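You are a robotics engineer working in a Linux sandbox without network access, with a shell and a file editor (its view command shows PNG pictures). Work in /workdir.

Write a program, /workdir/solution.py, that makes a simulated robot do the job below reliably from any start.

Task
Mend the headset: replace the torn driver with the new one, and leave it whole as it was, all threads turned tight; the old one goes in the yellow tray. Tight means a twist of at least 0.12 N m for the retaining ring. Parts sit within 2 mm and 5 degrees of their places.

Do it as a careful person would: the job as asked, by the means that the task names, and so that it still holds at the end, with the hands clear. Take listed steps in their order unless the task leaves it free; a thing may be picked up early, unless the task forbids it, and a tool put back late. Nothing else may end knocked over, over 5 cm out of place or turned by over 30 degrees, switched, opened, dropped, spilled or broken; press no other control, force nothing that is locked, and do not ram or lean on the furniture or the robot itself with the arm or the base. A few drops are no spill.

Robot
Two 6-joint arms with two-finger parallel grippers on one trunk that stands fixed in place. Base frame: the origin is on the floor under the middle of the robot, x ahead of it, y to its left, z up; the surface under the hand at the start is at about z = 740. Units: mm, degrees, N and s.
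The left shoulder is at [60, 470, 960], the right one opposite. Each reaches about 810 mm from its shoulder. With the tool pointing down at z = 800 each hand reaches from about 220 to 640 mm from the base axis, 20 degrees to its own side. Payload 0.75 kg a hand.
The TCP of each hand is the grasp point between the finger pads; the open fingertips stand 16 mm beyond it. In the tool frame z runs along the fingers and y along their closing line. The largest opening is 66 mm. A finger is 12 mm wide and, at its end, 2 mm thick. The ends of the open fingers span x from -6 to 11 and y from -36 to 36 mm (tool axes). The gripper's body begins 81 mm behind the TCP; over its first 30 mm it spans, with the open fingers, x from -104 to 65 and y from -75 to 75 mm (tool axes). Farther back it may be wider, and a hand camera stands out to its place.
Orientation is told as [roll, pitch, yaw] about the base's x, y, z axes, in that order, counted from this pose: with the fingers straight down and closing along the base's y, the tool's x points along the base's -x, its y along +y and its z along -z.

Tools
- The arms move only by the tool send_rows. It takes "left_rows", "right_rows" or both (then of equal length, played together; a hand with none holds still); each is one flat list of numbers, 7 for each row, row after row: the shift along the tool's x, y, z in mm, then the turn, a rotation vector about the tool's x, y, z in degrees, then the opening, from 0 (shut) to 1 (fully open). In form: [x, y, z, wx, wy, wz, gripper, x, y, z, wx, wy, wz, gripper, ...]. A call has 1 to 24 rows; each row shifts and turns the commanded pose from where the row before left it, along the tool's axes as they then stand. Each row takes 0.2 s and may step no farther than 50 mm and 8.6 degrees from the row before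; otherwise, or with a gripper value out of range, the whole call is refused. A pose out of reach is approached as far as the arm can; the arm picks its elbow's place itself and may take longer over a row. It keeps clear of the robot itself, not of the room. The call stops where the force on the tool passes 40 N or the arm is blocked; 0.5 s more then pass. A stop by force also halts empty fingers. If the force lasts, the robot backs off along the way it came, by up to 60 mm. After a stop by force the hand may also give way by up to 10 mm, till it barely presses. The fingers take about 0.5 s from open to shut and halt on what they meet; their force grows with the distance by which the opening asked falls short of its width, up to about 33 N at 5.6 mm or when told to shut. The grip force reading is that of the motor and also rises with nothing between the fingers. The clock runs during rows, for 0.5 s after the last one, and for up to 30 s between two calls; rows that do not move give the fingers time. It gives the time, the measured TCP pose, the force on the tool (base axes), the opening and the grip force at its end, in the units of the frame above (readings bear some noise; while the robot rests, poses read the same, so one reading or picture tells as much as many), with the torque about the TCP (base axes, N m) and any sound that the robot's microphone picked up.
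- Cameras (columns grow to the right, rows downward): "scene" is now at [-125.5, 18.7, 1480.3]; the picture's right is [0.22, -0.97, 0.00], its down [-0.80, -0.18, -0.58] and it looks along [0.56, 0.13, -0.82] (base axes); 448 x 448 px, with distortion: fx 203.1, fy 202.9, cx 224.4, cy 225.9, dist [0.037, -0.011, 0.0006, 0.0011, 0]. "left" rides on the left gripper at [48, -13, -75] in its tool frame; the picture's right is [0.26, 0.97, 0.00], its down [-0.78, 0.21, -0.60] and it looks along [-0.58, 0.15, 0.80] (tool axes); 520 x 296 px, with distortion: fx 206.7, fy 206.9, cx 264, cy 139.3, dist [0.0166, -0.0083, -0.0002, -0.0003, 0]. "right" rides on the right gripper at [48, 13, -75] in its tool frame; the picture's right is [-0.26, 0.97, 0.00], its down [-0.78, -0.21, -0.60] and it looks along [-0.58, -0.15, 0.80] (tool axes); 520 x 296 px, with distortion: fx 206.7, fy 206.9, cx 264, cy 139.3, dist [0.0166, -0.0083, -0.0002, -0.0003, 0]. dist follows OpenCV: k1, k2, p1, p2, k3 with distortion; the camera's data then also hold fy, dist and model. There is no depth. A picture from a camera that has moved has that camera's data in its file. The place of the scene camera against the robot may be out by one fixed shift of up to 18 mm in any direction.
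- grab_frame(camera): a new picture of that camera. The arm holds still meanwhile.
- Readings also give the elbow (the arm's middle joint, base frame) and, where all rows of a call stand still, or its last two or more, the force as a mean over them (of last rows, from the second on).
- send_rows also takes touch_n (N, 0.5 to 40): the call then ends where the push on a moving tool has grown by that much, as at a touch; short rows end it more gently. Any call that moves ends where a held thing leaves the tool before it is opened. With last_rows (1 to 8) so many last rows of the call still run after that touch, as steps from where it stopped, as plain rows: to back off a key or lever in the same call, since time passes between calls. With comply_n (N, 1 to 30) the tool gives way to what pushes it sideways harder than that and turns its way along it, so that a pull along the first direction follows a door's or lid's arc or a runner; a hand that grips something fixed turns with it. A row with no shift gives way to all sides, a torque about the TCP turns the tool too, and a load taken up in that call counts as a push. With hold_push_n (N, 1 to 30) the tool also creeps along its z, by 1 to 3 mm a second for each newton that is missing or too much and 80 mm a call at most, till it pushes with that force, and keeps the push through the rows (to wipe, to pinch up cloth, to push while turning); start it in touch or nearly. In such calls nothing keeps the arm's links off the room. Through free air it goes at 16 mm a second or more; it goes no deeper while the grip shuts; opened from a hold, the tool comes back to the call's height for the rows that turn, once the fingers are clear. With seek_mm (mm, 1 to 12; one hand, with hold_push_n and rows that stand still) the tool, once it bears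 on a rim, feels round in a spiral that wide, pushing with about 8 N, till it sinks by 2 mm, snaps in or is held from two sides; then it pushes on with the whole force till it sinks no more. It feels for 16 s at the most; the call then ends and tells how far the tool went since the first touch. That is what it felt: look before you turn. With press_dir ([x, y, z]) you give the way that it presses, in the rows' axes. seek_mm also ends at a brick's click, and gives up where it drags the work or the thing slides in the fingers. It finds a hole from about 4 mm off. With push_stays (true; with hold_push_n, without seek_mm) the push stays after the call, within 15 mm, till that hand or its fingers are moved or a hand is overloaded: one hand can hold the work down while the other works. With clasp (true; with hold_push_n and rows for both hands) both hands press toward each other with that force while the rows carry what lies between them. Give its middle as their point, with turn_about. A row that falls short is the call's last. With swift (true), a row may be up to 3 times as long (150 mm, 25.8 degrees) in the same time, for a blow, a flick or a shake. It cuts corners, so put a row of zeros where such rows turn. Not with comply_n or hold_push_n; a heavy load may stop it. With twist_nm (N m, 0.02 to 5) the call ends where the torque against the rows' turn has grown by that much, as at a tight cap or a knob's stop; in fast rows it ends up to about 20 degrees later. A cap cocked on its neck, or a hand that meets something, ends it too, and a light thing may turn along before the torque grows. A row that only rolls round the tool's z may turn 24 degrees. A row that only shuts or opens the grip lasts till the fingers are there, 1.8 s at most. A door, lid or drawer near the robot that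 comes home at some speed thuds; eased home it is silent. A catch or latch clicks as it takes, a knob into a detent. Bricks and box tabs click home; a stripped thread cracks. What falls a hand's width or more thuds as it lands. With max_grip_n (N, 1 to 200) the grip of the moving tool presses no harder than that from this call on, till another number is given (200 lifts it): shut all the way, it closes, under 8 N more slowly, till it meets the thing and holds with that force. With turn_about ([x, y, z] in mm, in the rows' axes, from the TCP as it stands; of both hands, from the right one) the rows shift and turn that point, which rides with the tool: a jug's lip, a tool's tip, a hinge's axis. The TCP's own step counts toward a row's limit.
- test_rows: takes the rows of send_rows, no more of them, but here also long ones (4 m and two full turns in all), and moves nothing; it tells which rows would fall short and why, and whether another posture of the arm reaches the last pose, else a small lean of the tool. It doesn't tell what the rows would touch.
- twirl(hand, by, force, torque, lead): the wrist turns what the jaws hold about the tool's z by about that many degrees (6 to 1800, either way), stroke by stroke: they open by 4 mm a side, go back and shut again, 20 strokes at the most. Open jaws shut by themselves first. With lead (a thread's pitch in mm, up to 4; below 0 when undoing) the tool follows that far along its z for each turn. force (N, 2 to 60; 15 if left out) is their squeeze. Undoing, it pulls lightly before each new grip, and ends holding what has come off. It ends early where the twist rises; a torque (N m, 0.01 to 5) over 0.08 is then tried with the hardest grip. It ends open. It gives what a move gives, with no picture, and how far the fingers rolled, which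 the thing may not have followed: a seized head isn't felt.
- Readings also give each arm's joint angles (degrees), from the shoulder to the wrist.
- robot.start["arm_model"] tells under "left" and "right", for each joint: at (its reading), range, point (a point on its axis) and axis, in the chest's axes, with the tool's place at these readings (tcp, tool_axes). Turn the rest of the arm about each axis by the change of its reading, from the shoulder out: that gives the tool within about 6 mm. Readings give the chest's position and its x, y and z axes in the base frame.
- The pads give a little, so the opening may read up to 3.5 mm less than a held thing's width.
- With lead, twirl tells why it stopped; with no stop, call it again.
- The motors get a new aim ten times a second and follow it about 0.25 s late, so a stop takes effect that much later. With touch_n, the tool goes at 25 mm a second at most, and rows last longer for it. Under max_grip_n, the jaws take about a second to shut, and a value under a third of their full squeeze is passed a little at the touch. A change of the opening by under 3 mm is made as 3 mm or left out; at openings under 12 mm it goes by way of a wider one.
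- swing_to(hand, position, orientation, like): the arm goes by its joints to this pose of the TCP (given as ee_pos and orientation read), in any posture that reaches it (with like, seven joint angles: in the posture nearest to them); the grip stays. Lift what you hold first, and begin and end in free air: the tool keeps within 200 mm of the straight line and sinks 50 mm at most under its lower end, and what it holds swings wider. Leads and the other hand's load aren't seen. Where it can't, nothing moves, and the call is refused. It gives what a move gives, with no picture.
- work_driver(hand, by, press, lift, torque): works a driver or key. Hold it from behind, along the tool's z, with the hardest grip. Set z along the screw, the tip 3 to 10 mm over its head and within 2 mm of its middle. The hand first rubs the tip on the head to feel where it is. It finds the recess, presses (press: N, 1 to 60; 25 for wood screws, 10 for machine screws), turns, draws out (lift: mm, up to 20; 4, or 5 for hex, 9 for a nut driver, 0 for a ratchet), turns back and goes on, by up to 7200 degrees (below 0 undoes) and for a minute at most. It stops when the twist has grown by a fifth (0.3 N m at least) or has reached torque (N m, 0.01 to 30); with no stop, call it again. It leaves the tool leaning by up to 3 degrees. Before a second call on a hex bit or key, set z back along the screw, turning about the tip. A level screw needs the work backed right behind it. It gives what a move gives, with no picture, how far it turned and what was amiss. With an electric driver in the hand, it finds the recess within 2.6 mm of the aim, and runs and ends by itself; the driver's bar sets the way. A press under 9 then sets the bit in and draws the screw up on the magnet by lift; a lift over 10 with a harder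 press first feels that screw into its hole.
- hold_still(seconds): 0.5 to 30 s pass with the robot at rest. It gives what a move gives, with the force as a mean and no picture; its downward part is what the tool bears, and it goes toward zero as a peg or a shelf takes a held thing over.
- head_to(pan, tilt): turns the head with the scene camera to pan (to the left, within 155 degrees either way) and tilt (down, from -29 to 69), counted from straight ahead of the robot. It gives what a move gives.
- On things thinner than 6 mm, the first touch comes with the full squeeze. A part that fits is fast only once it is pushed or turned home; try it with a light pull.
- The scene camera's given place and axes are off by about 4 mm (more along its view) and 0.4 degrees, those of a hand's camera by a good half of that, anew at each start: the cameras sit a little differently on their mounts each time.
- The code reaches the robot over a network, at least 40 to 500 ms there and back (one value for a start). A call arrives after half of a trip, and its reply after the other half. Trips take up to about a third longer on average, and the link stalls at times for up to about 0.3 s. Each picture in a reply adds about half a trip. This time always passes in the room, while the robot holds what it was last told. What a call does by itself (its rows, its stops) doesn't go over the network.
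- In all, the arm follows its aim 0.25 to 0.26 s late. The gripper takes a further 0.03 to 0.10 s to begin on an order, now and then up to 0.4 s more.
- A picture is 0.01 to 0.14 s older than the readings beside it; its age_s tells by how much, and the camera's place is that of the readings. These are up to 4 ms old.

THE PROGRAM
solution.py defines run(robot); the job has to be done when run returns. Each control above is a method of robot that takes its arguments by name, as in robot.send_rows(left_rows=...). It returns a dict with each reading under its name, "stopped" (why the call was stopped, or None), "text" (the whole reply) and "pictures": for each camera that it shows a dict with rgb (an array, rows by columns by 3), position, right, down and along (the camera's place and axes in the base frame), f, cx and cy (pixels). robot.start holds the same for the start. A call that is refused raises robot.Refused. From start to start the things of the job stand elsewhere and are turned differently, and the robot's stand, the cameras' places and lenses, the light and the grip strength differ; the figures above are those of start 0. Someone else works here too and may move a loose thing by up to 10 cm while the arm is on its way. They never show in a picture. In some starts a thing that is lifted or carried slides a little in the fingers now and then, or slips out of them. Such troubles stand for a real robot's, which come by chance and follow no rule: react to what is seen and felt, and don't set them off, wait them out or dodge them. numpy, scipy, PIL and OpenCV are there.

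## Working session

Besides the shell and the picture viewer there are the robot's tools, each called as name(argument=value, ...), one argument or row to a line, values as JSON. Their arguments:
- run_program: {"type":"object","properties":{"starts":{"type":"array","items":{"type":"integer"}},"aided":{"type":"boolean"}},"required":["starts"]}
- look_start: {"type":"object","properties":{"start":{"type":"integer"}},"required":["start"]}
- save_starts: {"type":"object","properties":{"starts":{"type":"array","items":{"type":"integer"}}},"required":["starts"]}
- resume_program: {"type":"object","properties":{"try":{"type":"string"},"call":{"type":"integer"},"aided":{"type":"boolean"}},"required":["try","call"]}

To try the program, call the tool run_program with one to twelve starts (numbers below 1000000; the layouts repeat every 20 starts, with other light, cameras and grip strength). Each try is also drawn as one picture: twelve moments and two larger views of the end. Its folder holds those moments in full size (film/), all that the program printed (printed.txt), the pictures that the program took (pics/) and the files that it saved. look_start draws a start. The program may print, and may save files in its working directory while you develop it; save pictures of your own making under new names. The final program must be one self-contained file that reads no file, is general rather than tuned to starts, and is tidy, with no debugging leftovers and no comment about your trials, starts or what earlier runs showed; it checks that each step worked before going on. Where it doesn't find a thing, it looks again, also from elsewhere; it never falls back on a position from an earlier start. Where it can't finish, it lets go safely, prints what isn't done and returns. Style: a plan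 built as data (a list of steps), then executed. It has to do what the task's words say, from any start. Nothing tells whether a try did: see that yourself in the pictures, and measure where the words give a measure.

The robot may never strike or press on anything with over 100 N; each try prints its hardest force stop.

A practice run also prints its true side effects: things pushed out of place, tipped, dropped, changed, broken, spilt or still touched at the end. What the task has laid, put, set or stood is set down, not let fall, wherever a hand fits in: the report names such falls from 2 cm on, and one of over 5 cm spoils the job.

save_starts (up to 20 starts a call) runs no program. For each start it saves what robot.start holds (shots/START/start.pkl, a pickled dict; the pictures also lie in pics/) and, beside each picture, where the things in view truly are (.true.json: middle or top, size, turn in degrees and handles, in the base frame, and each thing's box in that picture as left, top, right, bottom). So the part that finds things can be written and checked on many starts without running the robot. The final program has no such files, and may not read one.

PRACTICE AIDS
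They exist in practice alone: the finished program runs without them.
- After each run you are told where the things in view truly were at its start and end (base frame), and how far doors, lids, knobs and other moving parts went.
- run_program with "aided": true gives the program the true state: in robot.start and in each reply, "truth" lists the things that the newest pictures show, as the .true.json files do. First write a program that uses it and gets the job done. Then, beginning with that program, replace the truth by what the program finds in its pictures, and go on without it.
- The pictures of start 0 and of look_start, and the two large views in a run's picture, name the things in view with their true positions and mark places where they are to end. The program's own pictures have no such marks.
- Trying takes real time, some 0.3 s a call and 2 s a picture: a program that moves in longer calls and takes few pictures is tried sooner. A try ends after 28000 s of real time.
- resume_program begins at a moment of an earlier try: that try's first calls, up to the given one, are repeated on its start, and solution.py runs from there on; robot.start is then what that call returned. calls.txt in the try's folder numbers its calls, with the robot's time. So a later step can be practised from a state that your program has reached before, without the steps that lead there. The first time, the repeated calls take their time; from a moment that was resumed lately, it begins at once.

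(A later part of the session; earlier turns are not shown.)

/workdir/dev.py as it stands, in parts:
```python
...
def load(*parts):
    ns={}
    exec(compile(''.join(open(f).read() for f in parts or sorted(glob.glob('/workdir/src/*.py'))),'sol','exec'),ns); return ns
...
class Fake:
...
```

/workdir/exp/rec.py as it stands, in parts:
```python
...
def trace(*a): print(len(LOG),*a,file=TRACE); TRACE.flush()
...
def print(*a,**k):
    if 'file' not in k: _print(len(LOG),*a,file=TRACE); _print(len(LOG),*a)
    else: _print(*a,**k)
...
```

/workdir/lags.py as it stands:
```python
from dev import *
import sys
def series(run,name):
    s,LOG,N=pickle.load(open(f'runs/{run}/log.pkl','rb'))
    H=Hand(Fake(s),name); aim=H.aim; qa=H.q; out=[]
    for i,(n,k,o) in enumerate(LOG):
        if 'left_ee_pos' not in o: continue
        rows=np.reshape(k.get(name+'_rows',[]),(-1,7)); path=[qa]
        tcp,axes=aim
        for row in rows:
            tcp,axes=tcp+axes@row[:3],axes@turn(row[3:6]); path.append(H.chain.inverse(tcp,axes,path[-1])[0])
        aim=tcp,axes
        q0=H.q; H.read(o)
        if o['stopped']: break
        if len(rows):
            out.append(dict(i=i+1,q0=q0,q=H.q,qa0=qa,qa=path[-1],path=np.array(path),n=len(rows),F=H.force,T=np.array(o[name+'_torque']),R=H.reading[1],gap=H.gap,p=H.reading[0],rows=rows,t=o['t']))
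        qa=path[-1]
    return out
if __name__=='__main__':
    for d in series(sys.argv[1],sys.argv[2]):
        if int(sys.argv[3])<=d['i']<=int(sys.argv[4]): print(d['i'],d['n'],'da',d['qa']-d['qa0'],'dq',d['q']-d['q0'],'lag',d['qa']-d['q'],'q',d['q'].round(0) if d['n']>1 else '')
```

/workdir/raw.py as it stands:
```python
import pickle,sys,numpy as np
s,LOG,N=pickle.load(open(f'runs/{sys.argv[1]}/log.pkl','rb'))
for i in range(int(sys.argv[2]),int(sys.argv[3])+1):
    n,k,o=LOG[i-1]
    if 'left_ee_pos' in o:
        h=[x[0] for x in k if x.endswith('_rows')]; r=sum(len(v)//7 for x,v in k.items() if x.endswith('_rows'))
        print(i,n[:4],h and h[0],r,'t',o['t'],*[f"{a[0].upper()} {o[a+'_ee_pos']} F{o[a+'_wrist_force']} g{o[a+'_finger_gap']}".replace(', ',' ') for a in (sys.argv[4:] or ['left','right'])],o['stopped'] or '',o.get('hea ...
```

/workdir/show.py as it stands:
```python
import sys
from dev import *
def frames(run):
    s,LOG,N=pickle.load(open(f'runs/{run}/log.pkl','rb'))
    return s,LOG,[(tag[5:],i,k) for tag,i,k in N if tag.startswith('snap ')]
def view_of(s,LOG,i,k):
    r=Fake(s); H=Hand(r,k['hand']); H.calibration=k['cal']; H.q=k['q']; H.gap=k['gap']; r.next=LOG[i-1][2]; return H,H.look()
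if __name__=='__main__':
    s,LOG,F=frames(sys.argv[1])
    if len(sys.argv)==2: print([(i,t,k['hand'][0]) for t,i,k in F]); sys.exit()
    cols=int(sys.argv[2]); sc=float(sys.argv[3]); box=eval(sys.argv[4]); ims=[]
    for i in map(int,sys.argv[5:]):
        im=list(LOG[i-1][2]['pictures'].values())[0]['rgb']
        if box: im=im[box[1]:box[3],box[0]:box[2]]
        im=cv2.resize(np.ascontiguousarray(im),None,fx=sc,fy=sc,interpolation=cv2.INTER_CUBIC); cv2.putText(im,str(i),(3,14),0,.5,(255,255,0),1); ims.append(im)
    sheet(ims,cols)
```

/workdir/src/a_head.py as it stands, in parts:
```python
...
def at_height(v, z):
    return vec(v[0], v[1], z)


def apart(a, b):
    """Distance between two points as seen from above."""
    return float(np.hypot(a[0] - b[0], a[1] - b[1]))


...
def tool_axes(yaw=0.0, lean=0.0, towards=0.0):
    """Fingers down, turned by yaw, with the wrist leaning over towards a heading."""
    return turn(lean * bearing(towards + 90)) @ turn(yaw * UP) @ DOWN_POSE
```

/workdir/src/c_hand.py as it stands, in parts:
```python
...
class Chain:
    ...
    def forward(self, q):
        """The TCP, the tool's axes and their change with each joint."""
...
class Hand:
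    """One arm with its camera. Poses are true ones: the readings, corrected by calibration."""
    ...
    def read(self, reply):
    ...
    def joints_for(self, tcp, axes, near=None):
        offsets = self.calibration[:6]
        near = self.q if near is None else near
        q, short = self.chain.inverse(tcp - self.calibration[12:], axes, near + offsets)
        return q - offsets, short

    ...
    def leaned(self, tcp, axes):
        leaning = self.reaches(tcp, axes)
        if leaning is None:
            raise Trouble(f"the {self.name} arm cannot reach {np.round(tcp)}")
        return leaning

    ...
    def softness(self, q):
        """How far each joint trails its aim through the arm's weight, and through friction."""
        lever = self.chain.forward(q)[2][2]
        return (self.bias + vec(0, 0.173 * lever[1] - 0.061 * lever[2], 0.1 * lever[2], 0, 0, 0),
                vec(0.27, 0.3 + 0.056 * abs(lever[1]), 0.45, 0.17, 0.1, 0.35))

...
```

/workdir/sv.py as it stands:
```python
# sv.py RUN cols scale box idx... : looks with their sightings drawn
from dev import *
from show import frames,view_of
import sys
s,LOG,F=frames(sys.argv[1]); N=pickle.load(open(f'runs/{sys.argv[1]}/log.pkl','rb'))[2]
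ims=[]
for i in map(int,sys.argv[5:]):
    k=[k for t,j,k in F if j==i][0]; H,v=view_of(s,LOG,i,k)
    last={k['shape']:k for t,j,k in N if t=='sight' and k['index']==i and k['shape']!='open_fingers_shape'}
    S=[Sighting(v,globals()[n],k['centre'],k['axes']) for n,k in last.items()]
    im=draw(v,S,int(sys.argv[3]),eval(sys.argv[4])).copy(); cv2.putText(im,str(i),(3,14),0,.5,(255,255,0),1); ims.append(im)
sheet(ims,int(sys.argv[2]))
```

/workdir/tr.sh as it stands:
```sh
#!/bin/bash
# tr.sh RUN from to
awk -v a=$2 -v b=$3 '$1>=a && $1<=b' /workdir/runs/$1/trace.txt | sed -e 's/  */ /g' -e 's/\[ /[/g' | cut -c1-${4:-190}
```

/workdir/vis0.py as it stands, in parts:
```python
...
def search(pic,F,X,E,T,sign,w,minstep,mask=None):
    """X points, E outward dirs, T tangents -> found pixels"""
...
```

```bash
cd /workdir && ./tr.sh 014_start3 247 330 170; python3 raw.py 014_start3 278 287 left
```

```text
247 look l [362.7 114. 829.9] new[349,104,767]/-158/0 reta[349,104,771]/128/0 ear[300,341,753]/-94/0 torn[390,-201,752]/-98/0
247 sight cup_face 182 0.97 [361.55 114.05 765.1 ] [-0.1 0.4]
247 sight ring 114 1.0 [361.74 114.17 778.43] [-0.6 -0.1]
247 seated retaining ring (0.21771159289246433, np.float64(-0.06209037270889439))
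247 done: screw the retaining ring tight
248 push 18.0 err [1.43 -0.9 0.26] r p [345.3 19.6 803.3] tilt 42.7 lag [0.17 2.1 1.84 -1.26 -0.75 -0.53] F [1. 1.1 22. ] Tz -0.04 gap 0.0
249 move l to [362. 114. 830.] err [-0.6 0.8 0.7]
250 look l [361. 114.8 830.7] new[349,104,767]/-158/0 reta[349,104,771]/128/0 ear[300,341,753]/-94/0 torn[390,-201,752]/-98/0
250 sight cup_face 184 0.97 [361.4 113.9 764.85] [-0.1 0.4]
251 move l to [307. 350. 830.] err [1.9 0.1 2.9]
252 look l [309. 349.8 832.9] new[349,104,767]/-158/0 reta[349,104,771]/128/0 ear[300,341,753]/-94/0 torn[390,-201,752]/-98/0
252 sight pad 108 1.0 [305.69 349.16 764.53] [0.4 -1.8]
253 move l to [310. 388. 793.] err [-0.5 -0.6 -0.1]
254 settle 1 calls, err [0.11 0.32 0.2 ]
255 look l [310. 388.4 785.4] new[349,104,767]/-158/0 reta[349,104,771]/128/0 ear[300,341,753]/-94/0 torn[390,-201,752]/-98/0
255 sight pad 65 0.97 [305.91 349.91 764.72] [-1.8 -1.8]
256 move l to [310. 388. 773.] err [0.5 -0.4 -0.7]
261 settle 5 calls, err [0.62 -0.12 0.49]
262 gap 0 l p [310.4 387.9 771.8] tilt 0.3 lag [0.11 -1.16 0.06 0.4 0.07 -0.22] F [4.3 -0.6 0.6] Tz -0.09 gap 18.5
263 move l to [310. 388. 784.] err [3.6 -1.4 1.3]
264 move l to [314. 387. 821.] err [1.5 -0. 1.1]
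265 move l to [366. 153. 819.] err [-1.9 1.6 -0.3]
271 settle 6 calls, err [-0.14 -0.14 -0.59]
272 look l [366.2 152.6 813.7] new[349,104,767]/-158/0 reta[349,104,771]/128/0 ear[349,104,794]/-95/0 torn[390,-201,752]/-98/0
272 sight pad_on_cup 28 0.8 [362.03 114.16 806.37] [-0.8 -0.9]
273 settle 1 calls, err [0.51 -0.5 1.22]
274 push 3 err [-1.02 1.77 -0.44] l p [364.7 154. 800.3] tilt 1.5 lag [0.02 -0.55 -0.19 -0.06 -0.33 0.42] F [-2.8 2.4 2.2] Tz 0.02 gap 19.6
276 move l to [365. 153. 820.] err [0.8 -0.1 1.3]
277 move l to [364. 114. 820.] err [-0.9 -0. -0.3]
278 settle 1 calls, err [0.7 -0.57 0.92]
279 push 5 err [2.04 -2.09 2.48] l p [366.4 111.7 808.5] tilt 0.5 lag [-0.1 -0.06 0.58 0.09 -0.03 0.22] F [3.4 -4.9 10.5] Tz -0.02 gap 65.5
280 push 10 err [2.01 -2.01 2.4 ] l p [366.4 111.8 808.4] tilt 0.6 lag [-0.1 0.75 0.83 -0.05 0.17 0.13] F [2.8 -2.5 16.2] Tz -0.12 gap 65.5
281 push 15 err [1.91 -1.99 2.38] l p [366.3 111.8 808.4] tilt 0.5 lag [-0.07 1.37 1.23 -0.23 0.04 0.19] F [-3.1 4.1 21.9] Tz -0.03 gap 65.5
282 push 20 err [2.11 -2.01 2.2 ] l p [366.5 111.8 808.2] tilt 0.6 lag [-0.09 2.01 1.56 -0.22 0.11 0.13] F [2.5 -2.9 31.1] Tz -0.12 gap 65.5
283 push 25 err [2.11 -2.01 2.2 ] l p [366.5 111.8 808.2] tilt 0.6 lag [-0.09 2.65 1.92 -0.3 0.08 0.13] F [1.4 -2.2 34.5] Tz -0.17 gap 65.5
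284 push 30 err [2.2 -2.03 2.12] l p [366.6 111.8 808.1] tilt 0.7 lag [-0.11 3.31 2.23 -0.3 0.16 0.06] F [0.7 -2.3 40. ] Tz -0.09 gap 65.5
285 move l to [364. 114. 821.] err [14.5 -19.3 49. ]
286 move l to [361. 114. 830.] err [13.7 -17.8 46.9]
287 look l [375.1 96.1 876.9] new[349,104,767]/-158/0 reta[349,104,771]/128/0 ear[347,106,779]/-95/2 torn[390,-201,752]/-98/0
287 sight closed_cup 80 0.67 [361.77 114.59 777.59] [0.3 -0.2]
287 sight pad_on_cup 77 0.99 [359.66 116.09 791.74] [0.5 -0.6]
287 seated ear pad (2.591446937667364, np.float64(2.4459760847732923))
287 trouble (press the ear pad on): the ear pad does not sit in its place
288 push 18.0 err [1.22 -0.97 0.38] r p [345. 19.5 803.5] tilt 42.7 lag [0.19 2.09 1.89 -1.19 -0.91 -0.43] F [0.2 0.2 0.3] Tz 0.05 gap 0.0
289 move l to [362. 115. 830.] err [12.5 -18. 48.4]
290 look l [374.3 96.6 878.4] new[349,104,767]/-158/0 reta[349,104,771]/128/0 ear[347,106,779]/-95/2 torn[390,-201,752]/-98/0
290 sight closed_cup 82 0.68 [361.58 114.37 777.93] [0.3 -0.1]
291 move l to [362. 114. 830.] err [11.9 -16.9 45.4]
292 look l [373.5 97.4 875.4] new[349,104,767]/-158/0 reta[349,104,771]/128/0 ear[347,106,779]/-95/2 torn[390,-201,752]/-98/0
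292 sight closed_cup 82 0.67 [361.44 114.63 777.82] [0.3 -0.1]
293 move l to [366. 154. 818.] err [16.9 -17.6 43.3]
299 settle 6 calls, err [4.71 -7.5 5.08]
300 move l to [366. 154. 798.] err [13.4 -15.2 31.8]
308 settle 8 calls, err [3.4 -3.93 12.92]
308 trouble (press the ear pad on): the fingers do not get round the ear pad
310 move l to [369. 150. 828.] err [11.2 -11.3 36.2]
311 push 18.0 err [1.29 -1.15 0.38] r p [345.1 19.3 803.5] tilt 42.6 lag [0.19 2.11 1.9 -1.01 -0.91 -0.59] F [-0.3 -0.9 -0.7] Tz 0.04 gap 0.0
312 move l to [361. 115. 830.] err [11.7 -10.4 37.8]
313 look l [373.1 104.2 867.8] new[349,104,767]/-158/0 reta[349,104,771]/128/0 ear[346,101,779]/-97/3 torn[390,-201,752]/-98/0
313 sight closed_cup 87 0.71 [361.47 114.07 777.17] [-0.4 0.1]
314 move l to [361. 114. 830.] err [11.6 -9.5 38. ]
315 look l [373. 104.6 868. ] new[349,104,767]/-158/0 reta[349,104,771]/128/0 ear[346,101,779]/-97/3 torn[390,-201,752]/-98/0
315 sight closed_cup 86 0.7 [361.47 114.11 777.41] [-0.5 0.1]
316 move l to [366. 153. 818.] err [10.9 -13.7 31.4]
318 settle 2 calls, err [-0.75 -0.25 -0.19]
319 move l to [366. 153. 798.] err [8.4 -9.9 26.4]
327 settle 8 calls, err [7.01 -7.77 6.37]
327 trouble (press the ear pad on): the fingers do not get round the ear pad
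329 move l to [373. 145. 822.] err [11.5 -11.7 36. ]
330 push 18.0 err [1.28 -1.15 0.48] r p [345.1 19.3 803.6] tilt 42.6 lag [0.19 2.12 1.9 -1. -0.92 -0.61] F [-0.8 0.2 -0.2] Tz 0.02 gap 0.0
278 send l 1 t 314.4 L [352.8 108.2 816.1] F[-5.0 6.0 1.1] g65.5  
279 send l 7 t 316.4 L [354.3 106.8 810.6] F[3.4 -4.9 10.5] g65.5  
280 send l 4 t 317.7 L [354.3 106.9 810.5] F[2.8 -2.5 16.2] g65.5  
281 send l 3 t 318.9 L [354.2 106.9 810.5] F[-3.1 4.1 21.9] g65.5  
282 send l 3 t 320.1 L [354.4 106.9 810.3] F[2.5 -2.9 31.1] g65.5  
283 send l 3 t 321.3 L [354.4 106.9 810.3] F[1.4 -2.2 34.5] g65.5  
284 send l 3 t 322.4 L [354.5 106.9 810.2] F[0.7 -2.3 40.0] g65.5  
285 send l 5 t 324.6 L [366.5 89.5 871.8] F[0.7 -0.9 -3.8] g65.5  
286 send l 2 t 325.6 L [362.5 91.2 878.6] F[1.8 -0.9 2.3] g65.5  
```

```bash
cd /workdir && python3 - <<'E'
import pickle
s,LOG,N=pickle.load(open('/workdir/runs/014_start3/log.pkl','rb'))
for i in (284,285): print(LOG[i-1][2]['text'][:1500]); print()
E
./tr.sh 014_start1 245 275 170| grep -v "sight\|look"; ./tr.sh 014_start1 392 410 170| grep -v "sight"; ./tr.sh 014_start9 310 326 170
```

```text
t: 322.4
left_ee_pos: [354.5, 106.9, 810.2]
left_orientation: [-1.8, 2.9, 0.6]
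left_wrist_force: [0.7, -2.3, 40.0]
left_torque: [-0.61, 0.1, -0.09]
left_finger_gap: 65.5
left_grip_force: 0.4
left_joint angles: [49.5, 34.3, 0.0, 89.0, 4.1, 57.3, 47.8]
left_elbow: [202.0, 303.9, 1174.0]
right_ee_pos: [339.3, 9.2, 794.5]
right_orientation: [39.7, -1.0, 16.9]
right_wrist_force: [1.1, 2.1, 22.3]
right_torque: [0.24, 0.27, 0.09]
right_finger_gap: 0.0
right_grip_force: 23.8
right_joint angles: [48.6, 42.3, 0.0, 88.0, 55.9, 40.4, -9.9]
right_elbow: [222.0, -284.8, 1141.9]
left joints allow a turn about the tool's z of: [220.0, -120.0]
chest position: [-0.6, -0.3, 960.1]
chest axes: [[1.0, 0.0, 0.0007], [0.0, 1.0, 0.0001], [-0.0007, -0.0001, 1.0]]
head pan, tilt: [7.8, 50.9]

t: 324.6
left_ee_pos: [366.5, 89.5, 871.8]
left_orientation: [-7.1, -0.7, 0.5]
left_wrist_force: [0.7, -0.9, -3.8]
left_torque: [0.03, -0.04, -0.01]
left_finger_gap: 65.5
left_grip_force: 0.0
left_joint angles: [49.5, 28.5, 0.0, 86.2, 4.7, 59.5, 47.7]
left_elbow: [187.0, 321.1, 1195.2]
right_ee_pos: [338.9, 9.3, 794.6]
right_orientation: [39.7, -0.9, 17.0]
right_wrist_force: [0.0, -0.5, 0.4]
right_torque: [0.05, -0.06, 0.01]
right_finger_gap: 0.0
right_grip_force: 23.3
right_joint angles: [48.6, 42.3, 0.0, 87.9, 55.9, 40.6, -9.9]
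right_elbow: [222.0, -284.8, 1141.9]
left joints allow a turn about the tool's z of: [220.0, -120.0]
chest position: [-0.0, 0.1, 959.9]
chest axes: [[1.0, 0.0, 0.0], [0.0, 1.0, 0.0], [0.0, 0.0, 1.0]]
head pan, tilt: [7.8, 50.9]

245 settle 9 calls, err [-0.07 0.33 -0.64]
247 settle 1 calls, err [0.1 0.44 -1.98]
248 push 3 err [-0.03 -0.02 -0.8 ] l p [451. 30.9 786.5] tilt 2.6 lag [-0.14 -1.85 2.51 -0.12 -2.08 -0.12] F [9. -9.4 6.5] Tz -0.06 gap 51.1
249 roll -16 yaw 84.8 l p [450.7 31.2 785.5] tilt 3.1 lag [-0.14 -1.15 0.91 -0.16 -0.61 -0.8 ] F [-7. 7.7 2.7] Tz 0.13 gap 51.1
250 roll -14 yaw 70.7 l p [450.6 31.2 785.2] tilt 3.1 lag [-0.15 -1.22 1.02 -0.13 -0.72 -0.71] F [0.7 -1.7 3.8] Tz 0.14 gap 51.1
251 roll -13 yaw 57.6 l p [450.5 31.3 785. ] tilt 3.0 lag [-0.22 -1.2 0.97 0.09 -0.69 -0.44] F [0.7 -0.2 3.4] Tz 0.09 gap 51.4
252 roll -17 yaw 40.4 l p [450.7 31.4 785.1] tilt 3.0 lag [-0.2 -1.24 1.1 0.09 -0.82 -0.3 ] F [4.9 -6.6 6.3] Tz 0.11 gap 51.4
253 roll -16 yaw 24.6 l p [450.7 31.4 784.9] tilt 3.1 lag [-0.2 -1.15 0.91 0.09 -0.64 -0.52] F [-2.8 3.5 3.6] Tz 0.15 gap 51.4
254 roll -15 yaw 9.4 l p [450.7 31.4 784.7] tilt 3.0 lag [-0.2 -1.2 0.99 0.08 -0.72 -0.52] F [3. -4.5 5.9] Tz 0.14 gap 51.4
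255 roll -9 yaw 0.8 l p [450.6 31.2 784.7] tilt 3.1 lag [-0.21 -1.17 0.95 0.06 -0.66 -0.68] F [-4.7 4.5 2.8] Tz 0.1 gap 51.4
256 push 18.0 err [0.22 -0.25 0.14] r p [454. -79.3 803. ] tilt 42.9 lag [-0.08 1.82 1.98 -2.36 -1.3 0.22] F [-0.7 0.1 24.9] Tz -0.06 gap 0.0
262 settle 4 calls, err [0.63 -2.68 7.09]
263 reply send_rows ['stopped in row 1 (left hand): the held thing left the tool; the commanded pose is now the measured one']
263 trouble (screw the retaining ring tight): stopped in row 1 (left hand): the held thing left the tool; the commanded pose is now the measured one
265 move l to [454. 27. 819.] err [3.2 -3.2 12.5]
266 push 18.0 err [0.19 -0.19 0.4 ] r p [454. -79.2 803.3] tilt 42.5 lag [-0.3 2.2 1.47 -2.21 -0.39 0.26] F [5. 4.4 17.6] Tz 0.05 gap 0.0
267 move l to [451. 31. 830.] err [4.4 -1.9 14.2]
269 move l to [451. 31. 808.] err [4.3 -2.9 13.5]
274 settle 5 calls, err [0.8 0.18 -0.91]
275 move l to [451. 31. 788.] err [2.8 -1.5 5.3]
392 settle 1 calls, err [1.14 -0.03 2.29]
393 push 3 err [0.78 2.41 1.71] l p [458.1 69.9 802.1] tilt 3.8 lag [0.09 0.16 0.25 -0.02 -0.07 -0.29] F [-11. 11.2 1.1] Tz 0.12 gap 19.6
394 push 6 err [1.06 2.62 -3.19] l p [458.4 70.1 797.2] tilt 3.9 lag [0.12 0.38 0.79 -0.03 0.16 -0.16] F [0. 1.6 4.7] Tz 0.09 gap 19.9
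396 move l to [458. 70. 815.] err [1.8 -1.5 4.9]
397 move l to [453. 30. 820.] err [-0.8 -1.7 6.3]
402 settle 5 calls, err [-0.14 0.52 -1.47]
403 push 5 err [0.44 -0.39 2.63] l p [453. 29.6 808.6] tilt 0.3 lag [-0.1 0.44 1.25 0.02 -0.4 0.01] F [-8.3 11.2 5.7] Tz -0.17 gap 66.1
404 push 10 err [0.54 -0.49 2.53] l p [453.1 29.4 808.5] tilt 0.3 lag [-0.09 1.45 1.38 -0.1 -0.1 0.02] F [-7.6 9.6 13. ] Tz 0.0 gap 66.1
405 push 15 err [0.63 -0.49 2.42] l p [453.2 29.4 808.4] tilt 0.4 lag [-0.06 2.55 1.24 -0.29 0.38 0.08] F [5.5 -6.3 20.1] Tz -0.04 gap 66.1
406 push 20 err [0.64 -0.79 2.33] l p [453.2 29.2 808.3] tilt 0.3 lag [-0.11 2.94 2.49 -0.25 -0.23 -0. ] F [-0.1 -0.2 25.4] Tz -0.05 gap 66.1
407 push 25 err [0.74 -0.79 2.23] l p [453.3 29.1 808.2] tilt 0.4 lag [-0.09 3.94 2.54 -0.33 0.11 0.02] F [-8.1 8.1 29. ] Tz -0.07 gap 66.1
408 reply send_rows ['stopped in row 4 (left hand): the force on the tool passed its limit at 40 N (the readings are from after the stop); the commanded pose is now the m
408 trouble (press the ear pad on): stopped in row 4 (left hand): the force on the tool passed its limit at 40 N (the readings are from after the stop); the commanded pos
410 move l to [453. 29. 829.] err [1.4 -1.2 9.1]
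311 settle 7 calls, err [0.67 -0.16 -0.22]
312 look l [317.8 153.2 813.4] new[318,114,767]/103/0 reta[318,113,771]/122/0 ear[319,113,793]/-95/1 torn[332,-221,752]/-99/0
312 sight pad_on_cup 29 0.72 [311.41 114.72 807.16] [-0.3 -0.2]
313 settle 1 calls, err [0.54 0.46 -0.66]
314 push 3 err [0.77 0.25 1.65] l p [318.2 153.7 801.1] tilt 1.4 lag [0.24 -0.6 0.17 -0.04 -0.13 0.45] F [1.2 -0.6 2.8] Tz -0.13 gap 19.4
315 push 6 err [-0.93 0.94 -1.85] l p [316.5 154.3 797.6] tilt 1.4 lag [0.19 -0.19 0.02 -0.24 0.58 0.53] F [-1.5 1.9 5.8] Tz 0.01 gap 19.4
317 move l to [316. 154. 818.] err [0.9 -1.2 1.2]
318 move l to [314. 115. 820.] err [1. 1.7 1.7]
320 settle 2 calls, err [0.2 -0.24 0.47]
321 push 5 err [-1.28 0.56 1.77] l p [312.8 115.3 807.8] tilt 0.2 lag [0.15 0.08 0.08 -0.18 0.02 0.2 ] F [-1.4 1.8 10.3] Tz 0.12 gap 65.5
322 push 10 err [-1.08 0.36 1.48] l p [313. 115.1 807.5] tilt 0.1 lag [0.13 0.68 0.65 -0.13 -0.06 0.23] F [0.3 -0.5 17.7] Tz -0.03 gap 65.5
323 reply send_rows ['heard: snap']
323 push 15 err [-1.37 0.56 0.3 ] l p [312.7 115.3 806.3] tilt 0.1 lag [0.12 1.13 1.01 -0.17 -0.02 0.22] F [-2.8 3.3 20.7] Tz 0.01 gap 65.5
324 push 20 err [-1.27 0.46 0.2 ] l p [312.8 115.2 806.2] tilt 0.1 lag [0.12 1.72 1.4 -0.19 0. 0.22] F [0.2 0. 28.1] Tz 0.08 gap 65.5
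325 push 25 err [-1.27 0.46 0.1 ] l p [312.8 115.2 806.1] tilt 0.1 lag [0.12 2.32 1.75 -0.21 0.05 0.22] F [0.1 0.6 32.7] Tz 0.18 gap 65.5
326 push 30 err [-1.29 0.44 0. ] l p [312.8 115.2 806. ] tilt 0.2 lag [0.19 2.93 2.09 -0.42 0.1 0.5 ] F [-2.6 2.7 38.1] Tz 0.22 gap 65.5
```

```bash
cd /workdir && cat dev.py | head -40; cat > reach.py <<'E'
from dev import *
import glob,json
for k in range(20):
    s=pickle.load(open(f'shots/{k}/start.pkl','rb'))
    T=json.load(open(glob.glob(f'shots/{k}/pics/*scene.true.json')[0]))
    T=T if isinstance(T,list) else T['things']
    c=[t for t in T if t['name']=='torn driver'][0]; c=np.array(c.get('centre',c.get('middle')))
    H=Hand(Fake(s),'left'); out=[]
    for z in 786,800,830:
        p=at_height(c,z); a=H.leaned(p,tool_axes(0)); q,_=H.joints_for(p,tool_axes(0)); out.append((round(np.degrees(np.arccos(-a[2,2]))),round(q[2])))
    print(k,c,round(apart(c,H.chain.shoulder)),out)
E
python3 reach.py
```

```text
import glob,pickle
def load(*parts):
    ns={}
    exec(compile(''.join(open(f).read() for f in parts or sorted(glob.glob('/workdir/src/*.py'))),'sol','exec'),ns); return ns
globals().update({k:v for k,v in load().items() if not k.startswith('__')})
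np.set_printoptions(precision=2,suppress=True,linewidth=220)
def draw(view,sights=(),s=2,box=None):
    im=np.clip(view.rgb,0,255).astype(np.uint8).copy(); edge=(view.hidden>0)^ndimage.binary_erosion(view.hidden>0,border_value=1); im[edge]=(0,120,255)
    im=cv2.resize(im,None,fx=s,fy=s,interpolation=cv2.INTER_CUBIC)
    for si in sights:
        for _,uv,_,_,_ in si.edges():
            for q in uv: cv2.circle(im,tuple(np.round((q+.5)*s-.5).astype(int).tolist()),1,(0,255,0),-1)
    return im if box is None else im[box[1]*s:box[3]*s,box[0]*s:box[2]*s]
def sheet(ims,cols,dst='/workdir/v/a.png'):
    h=max(i.shape[0] for i in ims);w=max(i.shape[1] for i in ims)
    ims=[np.pad(i,((0,h-i.shape[0]),(0,w-i.shape[1]),(0,0))) for i in ims]+[np.zeros((h,w,3),np.uint8)]*(-len(ims)%cols)
    cv2.imwrite(dst,np.vstack([np.hstack(ims[i:i+cols]) for i in range(0,len(ims),cols)])[...,::-1])
class Fake:
    def __init__(s,start): s.start=start; s.next=None
    def grab_frame(s,camera): return s.next
0 [403. 142. 767.] 475 [(0, 88), (0, 88), (0, 86)]
1 [448.  25. 767.] 590 [(0, 37), (0, 36), (0, 33)]
2 [328.  98. 767.] 458 [(0, 93), (0, 92), (0, 91)]
3 [350. 102. 767.] 469 [(0, 90), (0, 89), (0, 88)]
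4 [353.  44. 767.] 517 [(0, 74), (0, 74), (0, 72)]
5 [332. 129. 767.] 436 [(0, 99), (0, 99), (0, 98)]
6 [400. 214. 767.] 426 [(0, 102), (0, 101), (0, 100)]
7 [454. 130. 767.] 520 [(0, 73), (0, 72), (0, 71)]
8 [356. 153. 767.] 434 [(0, 100), (0, 99), (0, 98)]
9 [320. 113. 767.] 442 [(0, 97), (0, 97), (0, 96)]
10 [363. 100. 767.] 478 [(0, 87), (0, 86), (0, 85)]
11 [313. 166. 767.] 396 [(0, 109), (0, 109), (0, 108)]
12 [398. 135. 767.] 476 [(0, 87), (0, 87), (0, 86)]
13 [353. 133. 767.] 447 [(0, 96), (0, 96), (0, 95)]
14 [367. 256. 767.] 374 [(0, 115), (0, 114), (0, 113)]
15 [363. 189. 767.] 413 [(0, 105), (0, 105), (0, 104)]
16 [342. 151. 767.] 426 [(0, 102), (0, 101), (0, 100)]
17 [361. 112. 767.] 468 [(0, 90), (0, 90), (0, 89)]
18 [346. 200. 767.] 393 [(0, 110), (0, 110), (0, 109)]
19 [347. 136. 767.] 440 [(0, 98), (0, 97), (0, 96)]
```

```bash
cd /workdir && cat > fitlag.py <<'E'
from dev import *
from lags import series
np.set_printoptions(precision=2,suppress=True,linewidth=200)
X=[];Y=[];Z=[];S=[]
for run,upto in ('014_start14',999),('014_start9',999),('014_start3',283),('014_start1',255):
    s=pickle.load(open(f'runs/{run}/log.pkl','rb'))[0]
    for name in 'left','right':
        H=Hand(Fake(s),name)
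        for d in series(run,name):
            if d['i']>upto: break
            _,_,J=H.chain.forward(d['q'])
            tau=(np.degrees(J[:3]).T@d['F'])/1000+J[3:].T@d['T']
            X.append(tau); Y.append(d['qa']-d['q']-H.softness(d['q'])[0]); Z.append(d['q']); S.append(run+name)
X=np.array(X);Y=np.array(Y);Z=np.array(Z);S=np.array(S)
for j in range(6):
    A=np.c_[Y[:,j],np.ones(len(X))]; c=np.linalg.lstsq(A,-X[:,j],rcond=None)[0]
    r=(-X[:,j]-A@c)/c[0]
    print(j,'K,off',c,'res deg',r.std().round(2),'sd lag',Y[:,j].std().round(2),[r[S==s].mean().round(2) for s in dict.fromkeys(S)])
E
python3 fitlag.py
```

```text
0 K,off [ 0.49 -0.01] res deg 0.7 sd lag 0.28 [np.float64(-0.03), np.float64(-0.13), np.float64(-0.09), np.float64(0.08), np.float64(0.02), np.float64(-0.14), np.float64(0.24), np.float64(-0.11)]
1 K,off [2.13 0.08] res deg 0.91 sd lag 1.0 [np.float64(0.02), np.float64(-0.05), np.float64(-0.01), np.float64(0.04), np.float64(-0.11), np.float64(0.06), np.float64(0.08), np.float64(0.08)]
2 K,off [ 2.65 -0.41] res deg 0.59 sd lag 0.67 [np.float64(-0.14), np.float64(0.39), np.float64(0.01), np.float64(0.29), np.float64(0.12), np.float64(0.12), np.float64(-0.23), np.float64(-0.03)]
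3 K,off [ 0.77 -0.05] res deg 0.31 sd lag 0.37 [np.float64(-0.04), np.float64(0.07), np.float64(0.08), np.float64(-0.24), np.float64(0.05), np.float64(-0.18), np.float64(-0.03), np.float64(0.11)]
4 K,off [ 0.07 -0.01] res deg 19.04 sd lag 0.37 [np.float64(0.14), np.float64(0.63), np.float64(-0.17), np.float64(-2.31), np.float64(-1.05), np.float64(0.16), np.float64(3.62), np.float64(-5.41)]
5 K,off [ 0.12 -0.03] res deg 0.63 sd lag 0.42 [np.float64(0.2), np.float64(-0.33), np.float64(-0.18), np.float64(0.01), np.float64(0.0), np.float64(0.08), np.float64(0.18), np.float64(-0.3)]
```

```bash
cd /workdir && python3 lags.py 014_start1 left 255 262 | cut -c1-200; python3 raw.py 014_start1 255 263 left; grep -h "  move" runs/014_start{14,9}/trace.txt | python3 -c "
import sys,re,numpy as np
E=np.array([[float(x) for x in re.findall(r'err \[(.*)\]',l)[0].split()] for l in sys.stdin]);print(len(E),E.mean(0),E.std(0),np.percentile(abs(E),95,axis=0))"; grep -h "  settle" runs/014_start{14,9}/trace.txt | awk '{print $3}' | sort -n | uniq -c | tr '\n' ' '
```

```text
255 1 da [ 0.    0.01 -0.01 -0.    0.   -8.78] dq [ 0.02 -0.02  0.03  0.01 -0.06 -8.61] lag [-0.21 -1.17  0.95  0.06 -0.66 -0.68] q 
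257 1 da [0. 0. 0. 0. 0. 0.] dq [-0.03  0.25  0.09 -0.12  0.24 -0.19] lag [-0.17 -1.45  0.91  0.17 -0.92 -0.38] q 
258 5 da [ 0.   -0.05  0.11 -0.01 -0.12 99.53] dq [-0.14  0.04 -0.04 -0.14  0.09 98.61] lag [-0.02 -1.55  1.05  0.31 -1.13  0.54] q [ 48.  59.  46.   2.  72. 145.]
259 1 da [ 0.41  3.72 -8.56 -0.63  7.44  1.18] dq [ 0.33  3.71 -8.21 -0.31  7.09  1.49] lag [ 0.05 -1.53  0.7  -0.01 -0.78  0.23] q 
260 1 da [-0.   -1.2   0.    0.   -0.   -0.79] dq [ 0.01  0.04 -0.11 -0.17 -0.02 -0.46] lag [ 0.05 -2.76  0.82  0.16 -0.76 -0.11] q 
261 1 da [ 0.   -0.11 -0.    0.31  0.75  0.77] dq [ 0.12 -0.03 -0.31  0.02  0.82  0.53] lag [-0.07 -2.85  1.12  0.45 -0.83  0.13] q 
262 1 da [-0.55 -0.    0.    0.16 -0.38 -0.81] dq [-0.05 -0.04 -1.19  0.28  0.47 -0.58] lag [-0.57 -2.81  2.32  0.33 -1.69 -0.1 ] q 
255 send l 1 t 331.1 L [446.6 26.7 786.8] F[-4.7 4.5 2.8] g51.4  
256 send r 1 t 331.9 L [446.7 26.7 786.8] F[-1.9 3.0 4.0] g51.1  
257 send l 1 t 333.0 L [445.9 28.7 783.7] F[-7.7 8.6 1.4] g66.1  
258 send l 5 t 334.7 L [447.1 30.2 783.4] F[-5.9 6.6 2.0] g66.1  
259 send l 1 t 335.5 L [446.8 26.7 787.3] F[-10.8 13.1 2.6] g66.1  
260 send l 1 t 336.4 L [447.5 26.7 787.5] F[0.8 -2.4 -2.0] g66.1  
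261 send l 1 t 337.4 L [445.6 26.9 789.4] F[0.2 0.9 -2.5] g66.1  
262 send l 1 t 338.3 L [447.7 23.8 796.0] F[1.4 -2.5 0.2] g66.1  
263 send l 1 t 340.6 L [448.0 23.6 801.2] F[-9.2 10.4 0.5] g0.0 stopped in row 1 (left hand): the held thing left the tool; the commanded pose is now the measured one 
219 [ 0.18082192 -0.11552511 -0.07031963] [1.33317257 1.1099122  1.43529717] [2.81 2.2  3.01]
      1 0      35 1      11 2       5 3       7 4       5 5       3 6       3 7       2 8       1 10 
```

```bash
cd /workdir && ./tr.sh 014_start9 175 227 150 | grep -v "look"; python3 sv.py 014_start3 2 2 "(130,80,400,296)" 272 287 && echo
```

```text
175 move l to [319. 234. 795.] err [-0.5 0.7 -1.9]
178 settle 3 calls, err [0.37 -0.27 0.5 ]
179 sight new_driver 138 0.98 [318.98 230.79 763.46] [0.4 0.2]
180 move l to [319. 234. 775.] err [0.3 0.2 -0.7]
181 settle 1 calls, err [-0.64 0.35 -0.34]
182 gap 0 l p [318.3 234.3 772.3] tilt 0.0 lag [-0.24 -0.27 0.1 0.22 -0.23 -0.05] F [-2.3 1.9 4. ] Tz -0.04 gap 38.2
183 move l to [318. 234. 784.] err [1.6 -0.5 0.2]
184 move l to [320. 234. 806.] err [1.5 -1.4 0. ]
185 move l to [314. 114. 806.] err [-0.2 -0.9 0.4]
186 settle 1 calls, err [0.06 -0.82 0.75]
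187 sight new_driver 81 0.76 [311.13 113.07 787.15] [1.1 -0.1]
187 sight cup_face 109 0.94 [311.42 114.13 765.33] [0. 0.3]
193 settle 6 calls, err [-0.19 -0.42 -0.24]
194 sight new_driver 89 0.84 [311.17 113.64 783.45] [-0.1 0.5]
194 sight cup_face 125 0.97 [311.3 113.92 765.39] [0. 0.2]
195 settle 1 calls, err [2.08 -0.82 1.6 ]
196 push 3 err [2.19 -0.92 5.39] l p [316.6 113.3 790.1] tilt 1.4 lag [0.12 0.1 0.46 0.03 -0.72 0.33] F [-3.9 4.4 10.8] Tz 0.01 gap 38.2
197 push 6 err [1.87 -0.43 4.47] l p [316.3 113.7 789.2] tilt 1.5 lag [0.18 0.81 0.5 -0.16 -0.25 0.5 ] F [-2.3 0.7 17. ] Tz 0.05 gap 38.2
203 settle 6 calls, err [0.08 -0.21 -0.57]
204 sight new_driver 91 0.86 [311.03 113.78 783.09] [-0.6 -2.9]
204 sight cup_face 125 0.95 [311.71 114.09 765.2 ] [0.1 0.1]
205 settle 1 calls, err [-0.81 -2.24 2.33]
206 push 3 err [0.29 -3.45 5.92] l p [315.9 110.8 789.7] tilt 2.4 lag [-0.19 0.1 0.65 -0.3 -0.72 0.33] F [-3.3 3.3 12.3] Tz 0.09 gap 38.2
207 push 6 err [0.39 -3.34 5.59] l p [316. 110.9 789.4] tilt 2.3 lag [-0.19 0.87 0.73 -0.33 -0.26 0.32] F [-1.5 1.8 18.2] Tz 0.07 gap 38.2
217 settle 10 calls, err [0.52 0.49 0.45]
218 sight new_driver 90 0.85 [312.4 114.76 783.29] [-0.3 -0.2]
218 sight cup_face 128 0.97 [311.54 114.16 765.53] [0. 0.2]
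219 settle 1 calls, err [-0.15 -0.18 -0.63]
220 sight new_driver 92 0.87 [311.44 114. 783.04] [-0.3 -0.2]
220 sight cup_face 133 0.97 [311.54 114. 765.27] [-0. 0.3]
221 settle 1 calls, err [-0.94 -0.23 0.91]
222 push 3 err [-0.21 0.47 0.34] l p [315.1 114.4 784.5] tilt 2.3 lag [-0.03 -0.27 -0.13 0.1 0.1 0.4 ] F [-2.3 3.7 3.5] Tz -0.06 gap 38.2
224 move l to [314. 115. 804.] err [0.6 0.7 -0.8]
225 move l to [315. 116. 830.] err [0.5 -0.5 -1.5]
226 move l to [312. 114. 830.] err [0.6 1.1 -1.4]
227 sight cup_face 186 0.96 [310.98 113.97 765.31] [-0.1 0.3]
227 sight new_driver 140 1.0 [310.69 114.39 776.32] [-0.5 0.6]
227 seated new driver (0.5083846326219962, np.float64(0.30842633511338136))
227 done: seat the new driver
```

View /workdir/v/a.png

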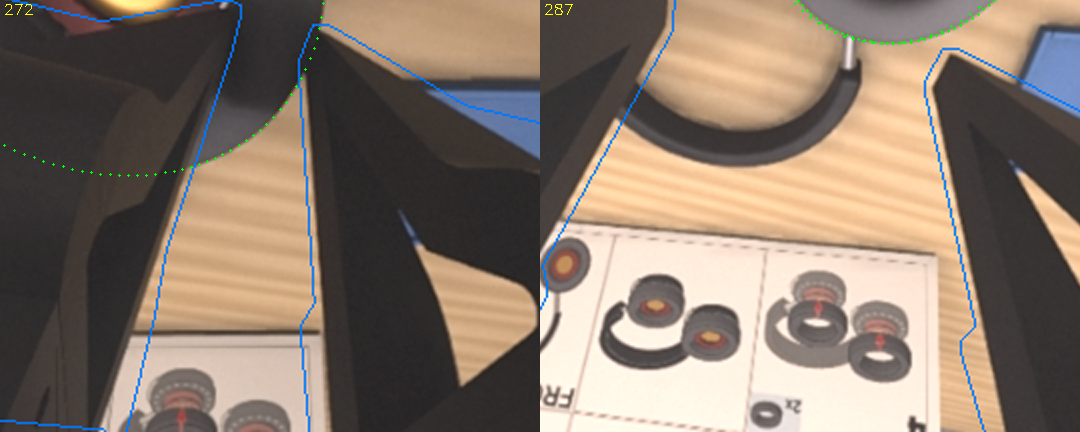

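```bash
cd /workdir && python3 - <<'E'
import re,glob,numpy as np
np.set_printoptions(precision=2,suppress=True,linewidth=200)
for f in sorted(glob.glob('runs/014*/trace.txt')):
    L=open(f).read().split('\n'); out=[];prev=None
    for i,l in enumerate(L):
        if int((l.split() or [0])[0])>(255 if 'start1/' in f else 283 if 'start3' in f else 999): break
        m=re.search(r'move (.) to \[(.*)\] err \[(.*)\]',l)
        if m:
            p=np.array(m[2].split(),float); e=np.array(m[3].split(),float)
            if prev is not None and np.hypot(*(p-prev)[:2])<2 and p[2]<prev[2]-5: out.append(e)
            prev=p
    print(f,*out)
E
```

```text
runs/014_start1/trace.txt [-0.7  3.   0.3] [-2.2  1.5 -3.1] [ 0.3  0.4 -1.2] [-0.4 -1.5  0.5] [-0.8 -0.8 -0.4] [2.  0.3 0.9] [ 0.  -0.5  2.1] [-1.  -1.1  2.8] [-0.3 -0.1 -0.1] [-0.3 -0.1 -2. ] [ 0.7 -0.9 -1.1] [ 0.5 -0.6  1.4] [ 2.4 -0.3  2.5] [-0.4  0.   1.2]
runs/014_start14/trace.txt [-0.6 -0.7  0.8] [-0.8  0.7 -1.3] [-0.9  0.6  0.7] [ 1.2 -0.1 -0.1] [-0.6 -0.3 -0.2] [-0.3 -1.1 -0.8] [-1.5  0.4 -0.9] [-0.9 -0.7  1.1] [1.3 3.6 3.3] [-1.6 -0.5 -4.1] [-1.   0.7  0.5] [-1.2 -0.7 -0.4] [0.6 0.1 1.1] [-0.2  0.3  0.7] [-0.2 -0.4  0.9]
runs/014_start3/trace.txt [-0.5  1.   0.6] [-0.5 -0.4 -0.2] [ 0.6 -0.6  0. ] [-1.2  0.3  1.9] [-1.5  1.6 -1.4] [-0.7  1.7 -0.2] [ 0.4 -0.1  0.7] [-0.8  0.5  0.1] [ 0.3 -0.3  0.7] [-0.4 -1.5 -1.4] [ 2.2 -0.5  2.9] [-1.1  1.1 -1.6] [-0.8  0.  -1.3] [-1.3  0.6 -0.8] [ 0.5 -0.4 -0.7]
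runs/014_start9/trace.txt [-0.9  0.5 -0.2] [ 1.1 -0.3 -0.2] [ 0.4 -0.4 -1.4] [-1.6  1.1  3. ] [-1.4  1.1 -0.8] [ 0.4 -0.9 -0.8] [-0.6 -1.6  1.6] [0.3 0.7 1.6] [ 1.5  0.4 -0. ] [-0.3 -1.1 -1.6] [-0.3 -1.8 -0.9] [-1.   1.5  0.2] [ 0.3  0.2 -0.7] [ 1.5 -0.8 -0.2] [-1.8  0.9 -2.2] [-0.6 -0.2 -0.1]
```

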